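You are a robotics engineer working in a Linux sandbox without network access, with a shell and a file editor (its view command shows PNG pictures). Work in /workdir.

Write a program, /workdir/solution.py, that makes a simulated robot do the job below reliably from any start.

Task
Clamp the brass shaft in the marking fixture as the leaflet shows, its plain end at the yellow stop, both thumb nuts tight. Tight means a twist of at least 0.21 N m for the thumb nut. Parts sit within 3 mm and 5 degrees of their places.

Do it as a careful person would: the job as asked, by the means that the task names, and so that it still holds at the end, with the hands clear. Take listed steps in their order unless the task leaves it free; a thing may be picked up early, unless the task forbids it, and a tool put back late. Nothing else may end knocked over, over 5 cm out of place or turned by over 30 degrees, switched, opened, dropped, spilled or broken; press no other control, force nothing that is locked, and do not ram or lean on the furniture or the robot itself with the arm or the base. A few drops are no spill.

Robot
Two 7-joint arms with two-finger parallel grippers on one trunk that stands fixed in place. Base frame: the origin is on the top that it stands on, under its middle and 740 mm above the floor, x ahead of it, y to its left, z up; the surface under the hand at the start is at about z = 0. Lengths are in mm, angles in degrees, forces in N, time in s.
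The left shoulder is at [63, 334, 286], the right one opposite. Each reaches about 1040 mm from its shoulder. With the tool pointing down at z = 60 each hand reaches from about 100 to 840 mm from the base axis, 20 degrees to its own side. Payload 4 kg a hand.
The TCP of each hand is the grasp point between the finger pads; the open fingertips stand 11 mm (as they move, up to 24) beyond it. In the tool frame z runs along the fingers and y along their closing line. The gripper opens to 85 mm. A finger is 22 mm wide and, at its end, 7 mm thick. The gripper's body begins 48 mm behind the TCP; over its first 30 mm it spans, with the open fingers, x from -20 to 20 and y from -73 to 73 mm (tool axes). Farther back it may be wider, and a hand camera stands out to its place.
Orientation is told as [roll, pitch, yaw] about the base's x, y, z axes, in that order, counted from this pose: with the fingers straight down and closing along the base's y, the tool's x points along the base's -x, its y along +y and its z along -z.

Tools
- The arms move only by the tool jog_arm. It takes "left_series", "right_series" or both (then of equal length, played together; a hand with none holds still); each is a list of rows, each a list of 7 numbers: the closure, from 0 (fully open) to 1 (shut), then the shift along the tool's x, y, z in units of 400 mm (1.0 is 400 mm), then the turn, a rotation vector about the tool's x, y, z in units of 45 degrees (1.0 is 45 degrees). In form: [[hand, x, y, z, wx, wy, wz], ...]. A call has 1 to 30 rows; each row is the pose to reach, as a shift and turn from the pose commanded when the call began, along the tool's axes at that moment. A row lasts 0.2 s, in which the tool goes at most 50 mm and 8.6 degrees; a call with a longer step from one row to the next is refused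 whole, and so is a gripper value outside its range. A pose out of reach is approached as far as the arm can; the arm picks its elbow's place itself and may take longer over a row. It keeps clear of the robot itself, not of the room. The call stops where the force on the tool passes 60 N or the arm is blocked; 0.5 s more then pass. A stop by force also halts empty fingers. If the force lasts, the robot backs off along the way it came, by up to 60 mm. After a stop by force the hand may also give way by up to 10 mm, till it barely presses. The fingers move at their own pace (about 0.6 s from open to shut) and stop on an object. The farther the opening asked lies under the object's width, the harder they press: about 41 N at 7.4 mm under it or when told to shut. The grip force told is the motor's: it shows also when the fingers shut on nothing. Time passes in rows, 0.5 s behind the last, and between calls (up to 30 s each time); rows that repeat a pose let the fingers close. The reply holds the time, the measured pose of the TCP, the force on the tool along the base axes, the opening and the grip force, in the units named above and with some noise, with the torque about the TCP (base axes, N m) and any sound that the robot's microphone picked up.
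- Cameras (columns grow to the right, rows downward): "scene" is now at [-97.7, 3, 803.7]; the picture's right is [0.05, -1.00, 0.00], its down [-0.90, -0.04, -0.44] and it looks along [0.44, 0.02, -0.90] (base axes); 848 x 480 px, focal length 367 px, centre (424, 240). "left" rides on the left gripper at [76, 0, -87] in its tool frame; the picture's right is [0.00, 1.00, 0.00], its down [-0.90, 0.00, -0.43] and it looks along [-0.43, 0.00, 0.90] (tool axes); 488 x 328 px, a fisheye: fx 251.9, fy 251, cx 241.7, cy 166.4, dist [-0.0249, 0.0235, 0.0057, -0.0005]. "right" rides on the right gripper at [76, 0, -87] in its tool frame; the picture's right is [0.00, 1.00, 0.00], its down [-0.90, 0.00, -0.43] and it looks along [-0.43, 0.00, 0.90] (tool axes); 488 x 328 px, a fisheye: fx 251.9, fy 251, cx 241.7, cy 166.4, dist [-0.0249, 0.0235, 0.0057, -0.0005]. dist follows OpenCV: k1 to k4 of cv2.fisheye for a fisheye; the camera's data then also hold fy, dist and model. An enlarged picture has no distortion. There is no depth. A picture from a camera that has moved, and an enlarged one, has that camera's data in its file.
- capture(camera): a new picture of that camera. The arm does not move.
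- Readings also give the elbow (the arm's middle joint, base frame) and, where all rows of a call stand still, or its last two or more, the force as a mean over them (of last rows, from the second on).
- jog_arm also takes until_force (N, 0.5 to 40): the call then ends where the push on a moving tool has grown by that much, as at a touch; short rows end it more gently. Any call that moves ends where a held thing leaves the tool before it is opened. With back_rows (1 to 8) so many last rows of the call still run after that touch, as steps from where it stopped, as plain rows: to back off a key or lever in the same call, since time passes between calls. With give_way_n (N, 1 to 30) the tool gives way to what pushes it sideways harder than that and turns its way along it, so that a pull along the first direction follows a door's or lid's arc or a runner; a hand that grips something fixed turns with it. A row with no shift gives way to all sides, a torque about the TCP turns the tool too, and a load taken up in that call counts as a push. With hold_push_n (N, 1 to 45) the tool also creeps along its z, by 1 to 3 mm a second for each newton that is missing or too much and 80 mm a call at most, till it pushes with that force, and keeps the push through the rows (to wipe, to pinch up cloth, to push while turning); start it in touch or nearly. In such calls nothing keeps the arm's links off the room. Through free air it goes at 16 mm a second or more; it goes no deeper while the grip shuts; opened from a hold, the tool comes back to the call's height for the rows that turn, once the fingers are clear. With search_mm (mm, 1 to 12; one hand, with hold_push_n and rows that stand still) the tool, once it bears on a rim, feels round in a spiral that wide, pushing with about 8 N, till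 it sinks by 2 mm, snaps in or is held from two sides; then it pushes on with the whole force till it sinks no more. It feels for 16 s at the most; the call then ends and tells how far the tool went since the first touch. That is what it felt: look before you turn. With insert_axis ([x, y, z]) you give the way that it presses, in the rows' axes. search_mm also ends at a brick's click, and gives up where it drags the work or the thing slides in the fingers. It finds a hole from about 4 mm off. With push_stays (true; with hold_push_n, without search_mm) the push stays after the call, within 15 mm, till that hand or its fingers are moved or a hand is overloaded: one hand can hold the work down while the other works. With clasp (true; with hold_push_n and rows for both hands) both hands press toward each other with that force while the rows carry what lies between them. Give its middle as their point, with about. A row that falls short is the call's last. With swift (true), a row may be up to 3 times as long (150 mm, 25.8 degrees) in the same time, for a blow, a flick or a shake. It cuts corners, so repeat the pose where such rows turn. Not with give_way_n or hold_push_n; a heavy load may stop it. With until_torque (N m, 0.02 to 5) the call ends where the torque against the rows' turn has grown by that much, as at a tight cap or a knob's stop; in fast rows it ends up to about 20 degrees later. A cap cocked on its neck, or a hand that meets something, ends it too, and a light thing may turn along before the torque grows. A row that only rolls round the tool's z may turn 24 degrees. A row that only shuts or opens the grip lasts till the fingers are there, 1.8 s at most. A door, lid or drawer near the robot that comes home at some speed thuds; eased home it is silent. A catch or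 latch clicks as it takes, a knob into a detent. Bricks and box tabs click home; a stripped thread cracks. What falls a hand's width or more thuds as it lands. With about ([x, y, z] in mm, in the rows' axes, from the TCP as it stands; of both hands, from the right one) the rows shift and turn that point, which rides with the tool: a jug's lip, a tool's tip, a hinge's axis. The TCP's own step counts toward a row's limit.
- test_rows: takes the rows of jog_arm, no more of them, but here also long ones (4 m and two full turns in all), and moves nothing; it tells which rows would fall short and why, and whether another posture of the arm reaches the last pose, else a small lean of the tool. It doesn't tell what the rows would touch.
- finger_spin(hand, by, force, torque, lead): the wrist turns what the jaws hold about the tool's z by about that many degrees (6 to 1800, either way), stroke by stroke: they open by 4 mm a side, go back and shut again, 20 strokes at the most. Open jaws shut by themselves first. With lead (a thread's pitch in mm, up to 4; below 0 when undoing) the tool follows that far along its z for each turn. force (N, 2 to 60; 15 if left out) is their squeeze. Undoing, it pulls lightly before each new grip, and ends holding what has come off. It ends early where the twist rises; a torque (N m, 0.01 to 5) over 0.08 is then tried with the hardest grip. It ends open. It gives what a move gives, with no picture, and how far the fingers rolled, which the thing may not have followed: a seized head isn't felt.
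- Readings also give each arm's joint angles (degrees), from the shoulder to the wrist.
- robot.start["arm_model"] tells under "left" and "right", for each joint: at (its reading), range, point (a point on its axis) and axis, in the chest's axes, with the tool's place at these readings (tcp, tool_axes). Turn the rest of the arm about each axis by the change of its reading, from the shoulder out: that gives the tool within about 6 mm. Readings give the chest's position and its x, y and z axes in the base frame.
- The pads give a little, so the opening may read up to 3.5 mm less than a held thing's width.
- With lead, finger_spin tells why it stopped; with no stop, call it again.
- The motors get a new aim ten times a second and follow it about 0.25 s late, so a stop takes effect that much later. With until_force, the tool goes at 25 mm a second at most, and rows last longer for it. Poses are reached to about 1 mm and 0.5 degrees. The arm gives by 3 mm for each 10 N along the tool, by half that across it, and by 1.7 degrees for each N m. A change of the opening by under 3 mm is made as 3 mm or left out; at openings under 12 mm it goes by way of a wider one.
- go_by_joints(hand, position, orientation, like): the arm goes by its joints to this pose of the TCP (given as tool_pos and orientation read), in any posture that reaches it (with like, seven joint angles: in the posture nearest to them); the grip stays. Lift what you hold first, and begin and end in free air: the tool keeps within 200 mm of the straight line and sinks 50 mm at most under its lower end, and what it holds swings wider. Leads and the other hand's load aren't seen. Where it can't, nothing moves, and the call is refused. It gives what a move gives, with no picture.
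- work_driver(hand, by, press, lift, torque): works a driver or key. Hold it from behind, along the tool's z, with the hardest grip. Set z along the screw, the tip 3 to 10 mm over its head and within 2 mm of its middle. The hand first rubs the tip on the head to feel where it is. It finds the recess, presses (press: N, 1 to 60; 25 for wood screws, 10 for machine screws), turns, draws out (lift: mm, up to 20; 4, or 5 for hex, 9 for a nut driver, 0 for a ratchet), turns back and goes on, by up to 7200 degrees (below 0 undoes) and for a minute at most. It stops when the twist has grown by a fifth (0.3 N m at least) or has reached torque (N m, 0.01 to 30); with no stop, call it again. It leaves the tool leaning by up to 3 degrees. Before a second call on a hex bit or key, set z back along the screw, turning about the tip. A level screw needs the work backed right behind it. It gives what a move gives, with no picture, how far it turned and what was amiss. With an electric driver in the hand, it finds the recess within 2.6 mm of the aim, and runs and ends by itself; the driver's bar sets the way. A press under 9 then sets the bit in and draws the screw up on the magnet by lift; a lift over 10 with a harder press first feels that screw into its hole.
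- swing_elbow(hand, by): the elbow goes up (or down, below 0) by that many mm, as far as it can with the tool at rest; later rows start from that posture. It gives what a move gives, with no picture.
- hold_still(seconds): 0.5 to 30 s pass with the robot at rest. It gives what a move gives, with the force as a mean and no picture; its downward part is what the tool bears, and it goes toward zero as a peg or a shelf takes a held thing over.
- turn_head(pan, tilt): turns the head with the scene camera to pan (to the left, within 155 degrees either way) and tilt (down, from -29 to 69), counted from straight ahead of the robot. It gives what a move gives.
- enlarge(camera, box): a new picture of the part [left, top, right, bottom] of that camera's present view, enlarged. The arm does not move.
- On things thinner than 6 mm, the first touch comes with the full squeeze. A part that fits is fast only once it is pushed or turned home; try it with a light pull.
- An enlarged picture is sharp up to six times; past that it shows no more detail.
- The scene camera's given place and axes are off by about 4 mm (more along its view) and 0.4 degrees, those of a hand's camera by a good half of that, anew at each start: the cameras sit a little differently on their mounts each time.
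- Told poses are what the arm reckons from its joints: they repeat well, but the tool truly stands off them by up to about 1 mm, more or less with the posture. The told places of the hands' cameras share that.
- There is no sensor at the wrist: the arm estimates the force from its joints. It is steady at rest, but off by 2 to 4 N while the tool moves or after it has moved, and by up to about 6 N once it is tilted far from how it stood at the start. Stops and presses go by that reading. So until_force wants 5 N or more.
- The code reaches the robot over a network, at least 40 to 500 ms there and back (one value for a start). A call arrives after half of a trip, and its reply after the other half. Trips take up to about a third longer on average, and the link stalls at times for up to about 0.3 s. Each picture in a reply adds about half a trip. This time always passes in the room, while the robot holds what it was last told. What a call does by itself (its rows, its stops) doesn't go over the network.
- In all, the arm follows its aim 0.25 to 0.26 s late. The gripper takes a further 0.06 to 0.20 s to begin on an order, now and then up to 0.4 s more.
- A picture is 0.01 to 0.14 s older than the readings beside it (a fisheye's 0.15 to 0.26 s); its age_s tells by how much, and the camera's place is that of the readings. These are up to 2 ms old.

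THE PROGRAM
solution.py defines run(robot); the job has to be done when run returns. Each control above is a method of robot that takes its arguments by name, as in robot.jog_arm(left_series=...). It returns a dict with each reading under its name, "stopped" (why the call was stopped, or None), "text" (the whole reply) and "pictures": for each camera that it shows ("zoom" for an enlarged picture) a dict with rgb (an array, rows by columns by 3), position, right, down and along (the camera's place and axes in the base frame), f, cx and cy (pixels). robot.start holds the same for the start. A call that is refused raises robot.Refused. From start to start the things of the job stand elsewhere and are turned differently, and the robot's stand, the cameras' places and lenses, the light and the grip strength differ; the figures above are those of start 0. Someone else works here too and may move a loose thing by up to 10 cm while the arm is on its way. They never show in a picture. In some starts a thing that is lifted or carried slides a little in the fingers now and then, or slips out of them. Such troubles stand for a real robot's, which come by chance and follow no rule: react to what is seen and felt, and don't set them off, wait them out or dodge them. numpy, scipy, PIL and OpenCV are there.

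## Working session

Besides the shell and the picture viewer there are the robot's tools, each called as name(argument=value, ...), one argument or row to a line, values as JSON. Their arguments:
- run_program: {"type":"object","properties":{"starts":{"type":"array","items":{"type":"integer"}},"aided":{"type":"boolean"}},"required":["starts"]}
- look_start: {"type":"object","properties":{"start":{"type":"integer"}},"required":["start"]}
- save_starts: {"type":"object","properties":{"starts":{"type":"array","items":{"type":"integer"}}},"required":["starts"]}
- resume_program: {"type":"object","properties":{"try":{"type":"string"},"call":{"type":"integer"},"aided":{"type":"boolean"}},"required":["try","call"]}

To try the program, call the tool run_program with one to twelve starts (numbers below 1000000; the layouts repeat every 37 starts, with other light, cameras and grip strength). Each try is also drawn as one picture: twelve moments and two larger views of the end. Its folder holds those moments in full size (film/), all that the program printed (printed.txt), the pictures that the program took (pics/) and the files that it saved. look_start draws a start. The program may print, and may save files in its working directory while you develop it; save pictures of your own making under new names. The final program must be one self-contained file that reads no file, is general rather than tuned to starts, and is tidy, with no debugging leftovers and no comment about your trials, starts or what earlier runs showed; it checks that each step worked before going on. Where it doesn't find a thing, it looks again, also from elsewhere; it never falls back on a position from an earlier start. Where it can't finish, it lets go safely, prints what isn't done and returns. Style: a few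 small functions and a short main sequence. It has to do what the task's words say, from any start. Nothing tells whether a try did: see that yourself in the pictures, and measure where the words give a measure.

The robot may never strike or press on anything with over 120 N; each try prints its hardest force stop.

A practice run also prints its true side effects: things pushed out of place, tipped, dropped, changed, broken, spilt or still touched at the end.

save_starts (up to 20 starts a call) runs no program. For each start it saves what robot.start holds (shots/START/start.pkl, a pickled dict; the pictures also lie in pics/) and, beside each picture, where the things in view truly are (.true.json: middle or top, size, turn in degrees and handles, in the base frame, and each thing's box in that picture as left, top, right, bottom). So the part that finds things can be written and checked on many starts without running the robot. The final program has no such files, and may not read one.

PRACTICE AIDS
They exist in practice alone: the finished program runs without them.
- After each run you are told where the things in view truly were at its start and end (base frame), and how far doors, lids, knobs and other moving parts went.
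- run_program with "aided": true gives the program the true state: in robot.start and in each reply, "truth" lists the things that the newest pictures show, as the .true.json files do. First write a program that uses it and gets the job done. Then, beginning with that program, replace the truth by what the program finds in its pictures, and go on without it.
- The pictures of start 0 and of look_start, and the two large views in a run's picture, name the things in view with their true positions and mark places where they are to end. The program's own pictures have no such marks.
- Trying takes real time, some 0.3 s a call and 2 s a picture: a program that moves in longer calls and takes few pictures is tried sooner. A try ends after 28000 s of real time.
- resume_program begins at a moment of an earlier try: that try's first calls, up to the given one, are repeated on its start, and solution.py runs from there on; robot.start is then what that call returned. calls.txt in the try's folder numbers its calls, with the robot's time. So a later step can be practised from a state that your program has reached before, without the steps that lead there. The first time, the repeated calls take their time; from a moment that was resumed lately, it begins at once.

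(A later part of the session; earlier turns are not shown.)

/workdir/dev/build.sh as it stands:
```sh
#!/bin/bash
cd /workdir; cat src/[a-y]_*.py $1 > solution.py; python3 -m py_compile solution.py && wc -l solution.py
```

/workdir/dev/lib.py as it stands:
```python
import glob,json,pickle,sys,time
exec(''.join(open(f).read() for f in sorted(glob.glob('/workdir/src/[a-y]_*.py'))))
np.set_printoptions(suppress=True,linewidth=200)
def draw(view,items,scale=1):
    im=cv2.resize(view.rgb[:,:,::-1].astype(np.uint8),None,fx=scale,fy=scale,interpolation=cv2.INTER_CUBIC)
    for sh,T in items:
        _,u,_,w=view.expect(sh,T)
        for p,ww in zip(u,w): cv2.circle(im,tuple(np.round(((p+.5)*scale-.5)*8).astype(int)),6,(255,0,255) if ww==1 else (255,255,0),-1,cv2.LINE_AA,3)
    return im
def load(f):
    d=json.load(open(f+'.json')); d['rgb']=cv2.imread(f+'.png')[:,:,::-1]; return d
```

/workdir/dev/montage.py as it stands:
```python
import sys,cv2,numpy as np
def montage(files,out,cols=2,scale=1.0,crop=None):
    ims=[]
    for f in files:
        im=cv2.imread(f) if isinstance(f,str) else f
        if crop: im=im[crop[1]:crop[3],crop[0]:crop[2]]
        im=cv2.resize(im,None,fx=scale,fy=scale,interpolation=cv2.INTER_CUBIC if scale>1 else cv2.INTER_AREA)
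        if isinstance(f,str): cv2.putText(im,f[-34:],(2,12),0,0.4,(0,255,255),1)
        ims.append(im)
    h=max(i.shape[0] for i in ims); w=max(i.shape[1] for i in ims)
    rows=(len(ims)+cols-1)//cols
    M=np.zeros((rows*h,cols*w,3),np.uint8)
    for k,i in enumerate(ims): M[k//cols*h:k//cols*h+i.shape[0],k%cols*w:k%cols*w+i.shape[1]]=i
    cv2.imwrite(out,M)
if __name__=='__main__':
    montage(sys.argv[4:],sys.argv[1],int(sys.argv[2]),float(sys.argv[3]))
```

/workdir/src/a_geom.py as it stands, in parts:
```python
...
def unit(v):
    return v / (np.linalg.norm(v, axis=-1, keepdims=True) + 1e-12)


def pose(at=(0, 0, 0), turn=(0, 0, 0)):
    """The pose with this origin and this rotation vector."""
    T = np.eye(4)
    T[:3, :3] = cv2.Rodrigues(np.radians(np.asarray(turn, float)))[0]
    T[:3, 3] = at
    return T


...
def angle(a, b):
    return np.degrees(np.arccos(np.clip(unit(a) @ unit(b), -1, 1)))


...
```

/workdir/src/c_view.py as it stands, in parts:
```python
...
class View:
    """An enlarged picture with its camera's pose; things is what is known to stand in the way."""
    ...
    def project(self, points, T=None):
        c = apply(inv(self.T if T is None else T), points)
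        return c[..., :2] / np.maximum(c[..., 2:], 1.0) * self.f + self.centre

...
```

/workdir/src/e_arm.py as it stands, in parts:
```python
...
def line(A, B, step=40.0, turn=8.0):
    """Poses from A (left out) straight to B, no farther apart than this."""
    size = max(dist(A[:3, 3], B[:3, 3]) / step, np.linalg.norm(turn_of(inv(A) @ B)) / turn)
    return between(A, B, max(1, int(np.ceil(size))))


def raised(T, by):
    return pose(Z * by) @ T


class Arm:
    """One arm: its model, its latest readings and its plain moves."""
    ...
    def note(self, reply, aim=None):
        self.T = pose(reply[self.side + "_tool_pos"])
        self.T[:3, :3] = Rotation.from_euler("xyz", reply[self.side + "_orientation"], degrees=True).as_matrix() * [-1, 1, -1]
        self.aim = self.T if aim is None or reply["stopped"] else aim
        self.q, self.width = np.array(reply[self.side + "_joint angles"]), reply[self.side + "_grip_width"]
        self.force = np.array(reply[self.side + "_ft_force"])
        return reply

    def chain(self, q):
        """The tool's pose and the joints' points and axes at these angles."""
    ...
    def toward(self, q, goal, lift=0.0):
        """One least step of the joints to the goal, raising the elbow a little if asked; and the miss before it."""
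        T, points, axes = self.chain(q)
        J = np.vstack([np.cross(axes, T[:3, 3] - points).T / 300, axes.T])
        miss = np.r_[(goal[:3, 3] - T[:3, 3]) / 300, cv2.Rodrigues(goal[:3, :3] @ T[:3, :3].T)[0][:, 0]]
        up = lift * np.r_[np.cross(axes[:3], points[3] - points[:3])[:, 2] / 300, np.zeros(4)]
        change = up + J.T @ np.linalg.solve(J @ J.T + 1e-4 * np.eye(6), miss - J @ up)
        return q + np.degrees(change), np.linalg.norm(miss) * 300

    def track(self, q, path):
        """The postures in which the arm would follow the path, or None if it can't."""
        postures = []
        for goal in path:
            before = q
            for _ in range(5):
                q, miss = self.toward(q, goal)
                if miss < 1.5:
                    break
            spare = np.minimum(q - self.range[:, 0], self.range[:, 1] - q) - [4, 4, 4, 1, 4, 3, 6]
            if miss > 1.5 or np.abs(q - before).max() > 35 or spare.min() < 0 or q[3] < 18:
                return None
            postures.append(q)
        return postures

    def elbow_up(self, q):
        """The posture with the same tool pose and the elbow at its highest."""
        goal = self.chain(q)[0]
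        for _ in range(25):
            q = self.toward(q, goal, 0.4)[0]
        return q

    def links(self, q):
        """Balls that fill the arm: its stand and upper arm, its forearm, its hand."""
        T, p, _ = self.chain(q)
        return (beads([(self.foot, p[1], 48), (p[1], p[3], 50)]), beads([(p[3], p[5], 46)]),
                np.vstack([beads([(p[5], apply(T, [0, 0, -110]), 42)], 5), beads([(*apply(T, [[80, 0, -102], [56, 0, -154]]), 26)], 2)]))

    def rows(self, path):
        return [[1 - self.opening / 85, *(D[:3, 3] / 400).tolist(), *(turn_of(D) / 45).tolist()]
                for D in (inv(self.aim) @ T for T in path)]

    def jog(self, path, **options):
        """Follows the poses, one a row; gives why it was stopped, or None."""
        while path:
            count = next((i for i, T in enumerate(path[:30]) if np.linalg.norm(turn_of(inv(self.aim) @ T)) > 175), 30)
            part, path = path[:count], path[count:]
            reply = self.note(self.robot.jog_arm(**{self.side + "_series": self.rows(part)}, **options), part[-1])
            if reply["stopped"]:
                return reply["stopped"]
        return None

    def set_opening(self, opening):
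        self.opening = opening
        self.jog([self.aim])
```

```bash
cd /workdir; cat > /tmp/k.py <<'E'
import sys; sys.path.insert(0,'/workdir/dev')
from lib import *
class R: start=pickle.load(open('/workdir/shots/27/start.pkl','rb'))
def down(at,yaw=0,lean=(0,0,0)): return pose(at,lean)@pose(turn=[0,0,yaw])@pose(turn=[0,180,0])
a=Arm(R,'right')
for at in ([300,-100,200],[260,-330,200],[260,-330,340],[500,0,170],[700,-330,170]):
    q=a.elbow_up(a.track(a.q,line(a.T,down(at,-10)))[-1]) if at[1]>-200 else a.elbow_up(a.track(a.q,line(a.T,down(at,-50)))[-1])
    T=a.chain(q)[0]
    qs=a.track(q,[T@pose(turn=[0,0,w]) for w in range(8,241,8)])
    print(at,q.round(0),None if qs is None else (qs[10].round(0),qs[-1].round(0)))
E
python3 /tmp/k.py
```

```text
[300, -100, 200] [ 46.  11.   3. 116.  -1.  53. 127.] (array([ 57.,  11.,  16., 116.,  -4.,  53.,  43.]), array([  78.,   13.,   42.,  117.,  -10.,   54., -101.]))
[260, -330, 200] [ 23.  -8.  20. 135.   3.  52. 126.] (array([ 12.,  -7.,  11., 135.,   2.,  52.,  40.]), array([  -4.,   -6.,   -3.,  135.,   -0.,   52., -109.]))
[260, -330, 340] [ 17. -16.  12. 113.   3.  83. 124.] (array([ -2., -15.,  -1., 113.,  -0.,  82.,  43.]), array([-38., -17., -25., 112.,  -7.,  83., -95.]))
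[500, 0, 170] [ 38.  39.   3.  76.  -2.  65. 135.] (array([ 50.,  40.,  25.,  77., -17.,  67.,  58.]), array([ 67.,  50.,  61.,  77., -43.,  77., -76.]))
[700, -330, 170] [  2.  52.   5.  50.  -4.  78. 132.] (array([  9.,  53.,  23.,  50., -19.,  80.,  51.]), array([ 18.,  58.,  52.,  51., -42.,  86., -90.]))
```

```bash
cd /workdir; python3 - <<'E'
s=open('src/e_arm.py').read()
a=s.index('    def track(self'); b=s.index('    def links(self')
s=s[:a]+'''    def within(self, q, spare):
        return (np.minimum(q - self.range[:, 0], self.range[:, 1] - q) > spare * np.array([1, 1, 1, 0.2, 1, 0.6, 1.5])).all() and q[3] > 18

    def posture(self, T):
        """The angles, elbow up, at which the tool has this pose; None if there are none."""
        _, bearing, _, _, _, roll = self.polar(T)
        q = np.array([bearing * self.axes[0, 2], 25, 0, 95, 0, 60, roll * self.axes[6, 2]])
        for lift in [0] * 4 + [0.5] * 8 + [0] * 2:
            q, miss = self.toward(q, T, lift)
        return q if miss < 1.5 and self.within(q, 10) else None

    def track(self, q, path):
        """The postures in which the arm would follow the path, or None if it can't."""
        postures = []
        for goal in path:
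            for _ in range(5):
                q, miss = self.toward(q, goal)
                if miss < 1.5:
                    break
            if miss > 1.5 or not self.within(q, 3):
                return None
            postures.append(q)
        return postures

    def polar(self, T):
        """A tool pose as radius, bearing, height, lean (two angles) and roll, counted from the arm's stand."""
        x, y, z = T[:3, 3] - self.foot
        bearing = np.degrees(np.arctan2(y, x))
        T = pose(turn=-bearing * Z) @ T
        lean = unit(np.cross(-Z, T[:3, 2])) * angle(-Z, T[:3, 2])
        T = pose(turn=-lean) @ T
        return np.array([np.hypot(x, y), bearing, z, *lean[:2], np.degrees(np.arctan2(T[1, 0], T[0, 0]))])

    def from_polar(self, c):
        return pose(self.foot, c[1] * Z) @ pose([c[0], 0, c[2]], [c[3], c[4], 0]) @ pose(turn=c[5] * Z) @ pose(turn=180 * X)

    def arc(self, a, b):
        """Poses from one polar pose (left out) round the stand to another."""
        d = b - a
        way = np.linalg.norm([d[0], np.radians(d[1]) * max(a[0], b[0]), d[2]])
        turn = max(abs(d[1]), abs(d[1] + d[5])) + np.hypot(d[3], d[4]) * 1.2
        count = int(max(way / 44, turn / 7.5)) + 1
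        return [self.from_polar(c) for c in np.linspace(a, b, count + 1)[1:]]

'''+s[b:]
s=s.replace('''        return q + np.degrees(change), np.linalg.norm(miss) * 300''','''        return q + np.degrees(change) / max(1, np.abs(change).max() / 0.7), np.linalg.norm(miss) * 300''')
a=s.index('    def jog(self'); b=s.index('    def set_opening')
s=s[:a]+'''    def jog(self, path, **options):
        """Follows the poses, one a row; gives why it was stopped, or None."""
        for part in (path[i:i + 30] for i in range(0, len(path), 30)):
            reply = self.note(self.robot.jog_arm(**{self.side + "_series": self.rows(part)}, **options), part[-1])
            if reply["stopped"]:
                return reply["stopped"]
        return None

    def raise_elbow(self):
        best = self.posture(self.T)
        if best is None or self.chain(best)[1][3, 2] - self.chain(self.q)[1][3, 2] > 6:
            self.note(self.robot.swing_elbow(hand=self.side, by=400), self.aim)

'''+s[b:]
open('src/e_arm.py','w').write(s)
E
cat > dev/survey1.py <<'E'
import pickle
np.set_printoptions(suppress=True,linewidth=200,precision=1)
def run(robot):
    arms=Arm(robot,'left'),Arm(robot,'right'); log={'start':{k:v for k,v in robot.start.items() if k!='pictures'},'views':[]}
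    def go(a,c):
        path=a.arc(a.polar(a.aim),np.array(c,float)); qs=a.track(a.q,path); st=a.jog(path)
        print(a.side,len(path),'sim',None if qs is None else qs[-1].round(0),'real',a.q,st,end=' ')
        a.raise_elbow(); print('up',a.q,a.posture(a.T))
    def shot(cam,box):
        p=robot.enlarge(camera=cam,box=[int(round(b)) for b in box])['pictures']['zoom']
        log['views'].append((cam,[a.q for a in arms],[a.T for a in arms],p))
    for a in arms:
        a.jog(line(a.T,raised(a.T,max(0,330-a.T[2,3])))); print(a.q,end=' '); a.raise_elbow(); print(a.q,a.posture(a.T))
    for a in sorted(arms,key=lambda a:-abs(a.T[1,3])):
        s=np.sign(a.foot[1])
        go(a,[250,66*s,330,0,0,0])
    robot.turn_head(pan=0,tilt=69)
    p=robot.capture(camera='scene')['pictures']['scene']; v=View(p)
    u=v.project(np.array([[x,y,0] for x in(-110,620) for y in(-740,700)],float)); lo=np.maximum(u.min(0),0); hi=np.minimum(u.max(0),[848,480])
    print(lo,hi,p['f'])
    size=np.array([848,480])*((hi-lo+[16,8])/[3*848,2*480]).max()
    for y in np.linspace(lo[1],hi[1]-size[1],2):
        for x in np.linspace(lo[0],hi[0]-size[0],3): shot('scene',[x,y,x+size[0],y+size[1]])
    for a in arms: shot(a.side,[119,0,369,250])
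    for a in arms:
        s=np.sign(a.foot[1])
        go(a,[330,-20*s,330,0,0,0]); shot(a.side,[119,0,369,250]); shot(a.side,[169,40,319,190])
        go(a,[250,66*s,330,0,0,0])
    pickle.dump(log,open('log.pkl','wb'))
E
dev/build.sh dev/survey1.py
```

```text
443 solution.py
```

run_program(
  starts=[25,35],
)

```text
start 25: the program ran to its end; ended at 34 s after 24 calls; force stops 0; side effects: none; picture: runs/010_start25/film.png
truly, at the start (base frame, mm): end stop middle [213.0, 21.0, 10.0], turned 86.0 degrees; turned brass shaft middle [325.0, -463.0, 23.0], turned -90.0 degrees; vee block middle [197.0, 169.0, 21.0], turned 79.0 degrees; heel post middle [428.0, -38.0, 27.0], turned 158.0 degrees; clamp strap middle [125.0, -438.0, 8.0], turned -125.0 degrees; thick washer middle [277.0, -384.0, 9.0], turned -78.0 degrees; vee block middle [414.0, -357.0, 21.0], turned -38.0 degrees; heel post middle [293.0, -280.0, 34.0], turned 174.0 degrees; clamp strap middle [419.0, -465.0, 8.0], turned 57.0 degrees; thick washer middle [272.0, -458.0, 9.0], turned -95.0 degrees; thumb nut middle [159.0, -403.0, 8.0], turned 87.0 degrees; thumb nut middle [180.0, -571.0, 8.0], turned -37.0 degrees; leaflet middle [598.0, -309.0, 133.0], turned -92.0 degrees
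truly, at the end (base frame, mm): end stop middle [213.0, 21.0, 10.0], turned 86.0 degrees; turned brass shaft middle [325.0, -463.0, 23.0], turned -90.0 degrees; vee block middle [197.0, 169.0, 21.0], turned 79.0 degrees; heel post middle [428.0, -38.0, 27.0], turned 158.0 degrees; clamp strap middle [125.0, -438.0, 8.0], turned -125.0 degrees; thick washer middle [277.0, -384.0, 9.0], turned -78.0 degrees; vee block middle [414.0, -357.0, 21.0], turned -38.0 degrees; heel post middle [293.0, -280.0, 34.0], turned 174.0 degrees; clamp strap middle [419.0, -465.0, 8.0], turned 57.0 degrees; thick washer middle [272.0, -458.0, 9.0], turned -95.0 degrees; thumb nut middle [159.0, -403.0, 8.0], turned 87.0 degrees; thumb nut middle [180.0, -571.0, 8.0], turned -37.0 degrees
[ 31.3  41.8 -10.3  41.6   6.9  97.  141.8] [ 31.3  41.8 -10.3  41.6   6.9  97.  141.8] [ 35.7  41.3   2.1  41.8  -1.4  96.9 145.8]
[   4.4   12.9   39.6   85.8   -8.2   84.2 -144.8] [   4.4   12.9   39.6   85.8   -8.2   84.2 -144.8] [ -25.8   11.6    0.5   84.8   -0.    83.4 -153.7]
right 16 sim [ -9. -14.  45. 111.  10.  80. -15.] real [ -9.2 -13.9  44.9 110.6   9.8  79.7 -14.5] None up [-27.1 -10.6  32.1 110.2   5.7  79.   -8.4] [-67.   -7.9  -0.6 109.4  -0.1  78.5   0.3]
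left 33 sim [-20. -12.  38. 110.   7.  79. -11.] real [-19.8 -12.1  37.7 110.5   7.1  79.  -10.6] None up [-19.8 -12.1  37.7 110.5   7.1  79.  -10.6] [-67.5  -8.   -0.5 109.5  -0.4  78.4   0.8]
[ 99.  106.9] [766.9 376.3] 344.4
left 12 sim [20.  3. -0. 99.  0. 78.  0.] real [18.4  3.1 -1.1 99.1 -0.2 77.8  0.5] None up [18.4  3.1 -1.1 99.1 -0.2 77.8  0.5] [19.3  3.1 -0.2 99.1 -0.2 77.8  0.6]
left 12 sim [-21. -12.  37. 110.   7.  79. -10.] real [-22.2 -11.3  36.  110.4   6.5  79.   -9.7] None up [-22.2 -11.3  36.  110.4   6.5  79.   -9.7] [-67.   -7.8  -0.6 109.4  -0.3  78.5   0.5]
right 12 sim [13.  3. -7. 99.  0. 78. -0.] real [12.6  3.3 -7.3 98.9  0.2 77.8  0.1] None up [12.6  3.3 -7.3 98.9  0.2 77.8  0.1] [19.4  3.1 -0.2 99.1 -0.2 77.8  0.5]
right 12 sim [-28. -11.  32. 110.   6.  79.  -8.] real [-27.9 -10.4  31.4 110.2   5.5  78.9  -8.4] None up [-27.9 -10.4  31.4 110.2   5.5  78.9  -8.4] [-66.8  -7.8  -0.6 109.4  -0.1  78.6   0.1]

start 35: the program ran to its end; ended at 39 s after 27 calls; force stops 0; side effects: none; picture: runs/010_start35/film.png
truly, at the start (base frame, mm): end stop middle [160.0, 232.0, 26.0], turned -118.0 degrees; turned brass shaft middle [225.0, -163.0, 23.0], turned -90.0 degrees; vee block middle [161.0, 473.0, 21.0], turned 110.0 degrees; heel post middle [88.0, 225.0, 27.0], turned 100.0 degrees; clamp strap middle [302.0, -230.0, 8.0], turned 102.0 degrees; thick washer middle [150.0, -101.0, 9.0], turned -104.0 degrees; vee block middle [331.0, 149.0, 21.0], turned 151.0 degrees; heel post middle [19.0, 262.0, 27.0], turned -113.0 degrees; clamp strap middle [323.0, -89.0, 8.0], turned -66.0 degrees; thick washer middle [177.0, -190.0, 9.0], turned -111.0 degrees; thumb nut middle [66.0, -192.0, 8.0], turned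 -128.0 degrees; thumb nut middle [89.0, -265.0, 8.0], turned 43.0 degrees; leaflet middle [502.0, 81.0, 133.0], turned -90.0 degrees
truly, at the end (base frame, mm): end stop middle [160.0, 232.0, 26.0], turned -118.0 degrees; turned brass shaft middle [225.0, -163.0, 23.0], turned -90.0 degrees; vee block middle [161.0, 473.0, 21.0], turned 110.0 degrees; heel post middle [88.0, 225.0, 27.0], turned 100.0 degrees; clamp strap middle [302.0, -230.0, 8.0], turned 102.0 degrees; thick washer middle [150.0, -101.0, 9.0], turned -104.0 degrees; vee block middle [331.0, 149.0, 21.0], turned 151.0 degrees; heel post middle [19.0, 262.0, 27.0], turned -113.0 degrees; clamp strap middle [323.0, -89.0, 8.0], turned -66.0 degrees; thick washer middle [177.0, -190.0, 9.0], turned -111.0 degrees; thumb nut middle [66.0, -192.0, 8.0], turned -128.0 degrees; thumb nut middle [89.0, -265.0, 8.0], turned 43.0 degrees
[  39.1   13.3   67.6   94.8  -12.5   80.2 -149.8] [  28.4   10.3   52.1   94.5   -8.2   79.3 -155.1] None
[ 47.1  20.3   1.   73.2  -0.4  86.5 133.9] [ 47.1  20.3   1.   73.2  -0.4  86.5 133.9] [ 47.1  20.3   1.   73.3  -0.4  86.5 133.9]
left 16 sim [ 17. -24.  56. 111.  20.  84. -31.] real [ 17.2 -25.1  56.  110.9  20.7  84.  -32.2] None up [-11.7 -13.5  43.2 110.7   9.3  79.3 -13.8] [-67.2  -7.9  -0.6 109.5  -0.2  78.3   0.5]
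right 33 sim [ -7. -15.  46. 111.  11.  80. -16.] real [ -7.9 -14.4  45.7 110.5  10.2  79.8 -15.3] None up [-25.6 -10.8  33.4 110.2   5.9  78.9  -8.7] [-67.1  -7.8  -0.6 109.3  -0.2  78.5   0.5]
[112.8 113.6] [751.9 370.9] 329.4
left 12 sim [27.  3.  8. 99. -0. 78.  1.] real [25.2  2.8  6.  99.4 -0.4 77.8  0.7] None up [25.2  2.8  6.  99.4 -0.4 77.8  0.7] [19.4  3.  -0.2 99.2 -0.1 77.7  0.4]
left 12 sim [-14. -13.  42. 111.   9.  79. -13.] real [-12.6 -13.3  42.5 110.6   9.   79.3 -13.3] None up [-37.3  -9.5  24.1 110.1   3.9  78.5  -5.6] [-67.1  -7.9  -0.6 109.5  -0.2  78.4   0.6]
right 12 sim [14.  3. -6. 99.  0. 78. -0.] real [13.9  3.3 -6.  98.9  0.3 77.9 -0.1] None up [13.9  3.3 -6.  98.9  0.3 77.9 -0.1] [19.3  3.1 -0.2 99.1 -0.1 77.9  0.4]
right 12 sim [-26. -11.  33. 110.   6.  79.  -9.] real [-26.6 -10.5  32.4 110.2   5.8  79.   -8.5] None up [-26.6 -10.5  32.4 110.2   5.8  79.   -8.5] [-66.7  -7.6  -0.6 109.3   0.   78.7   0.2]
```

```bash
cd /workdir; cat > /tmp/v.py <<'E'
import sys; sys.path.insert(0,'/workdir/dev')
from lib import *
from montage import montage
L=pickle.load(open(sys.argv[1]+'/log.pkl','rb'))
ims=[np.ascontiguousarray(v[3]['rgb'][:,:,::-1]) for v in L['views']]
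montage(ims[:6],'/tmp/a.png',3,0.75); montage(ims[6:],'/tmp/b.png',3,1)
print([ (round(v[3]['f']),v[3]['cx'],v[3]['cy']) for v in L['views']])
E
python3 /tmp/v.py runs/010_start25
```

```text
[(1189, 1123.3, 459.3), (1189, 394.6, 459.3), (1189, -337.4, 459.3), (1192, 1124.9, 8.1), (1192, 394.6, 8.1), (1192, -339.2, 8.1), (371, 238.3, 336.3), (371, 238.3, 336.3), (371, 238.3, 336.3), (719, 235.8, 415.7), (371, 238.3, 336.3), (719, 235.8, 415.7)]
```

View /tmp/a.png

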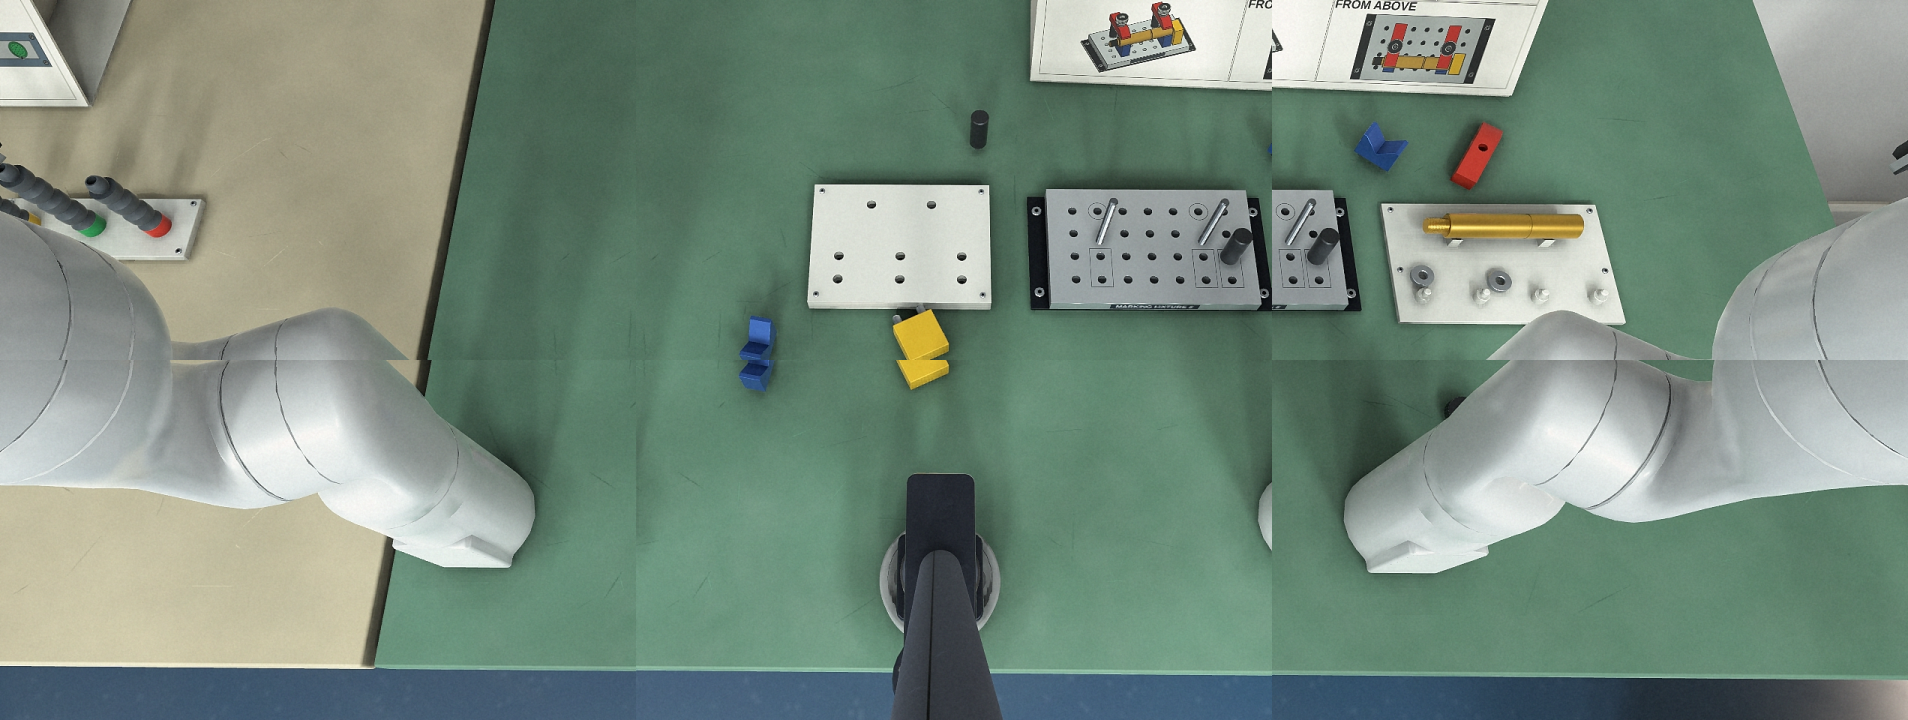

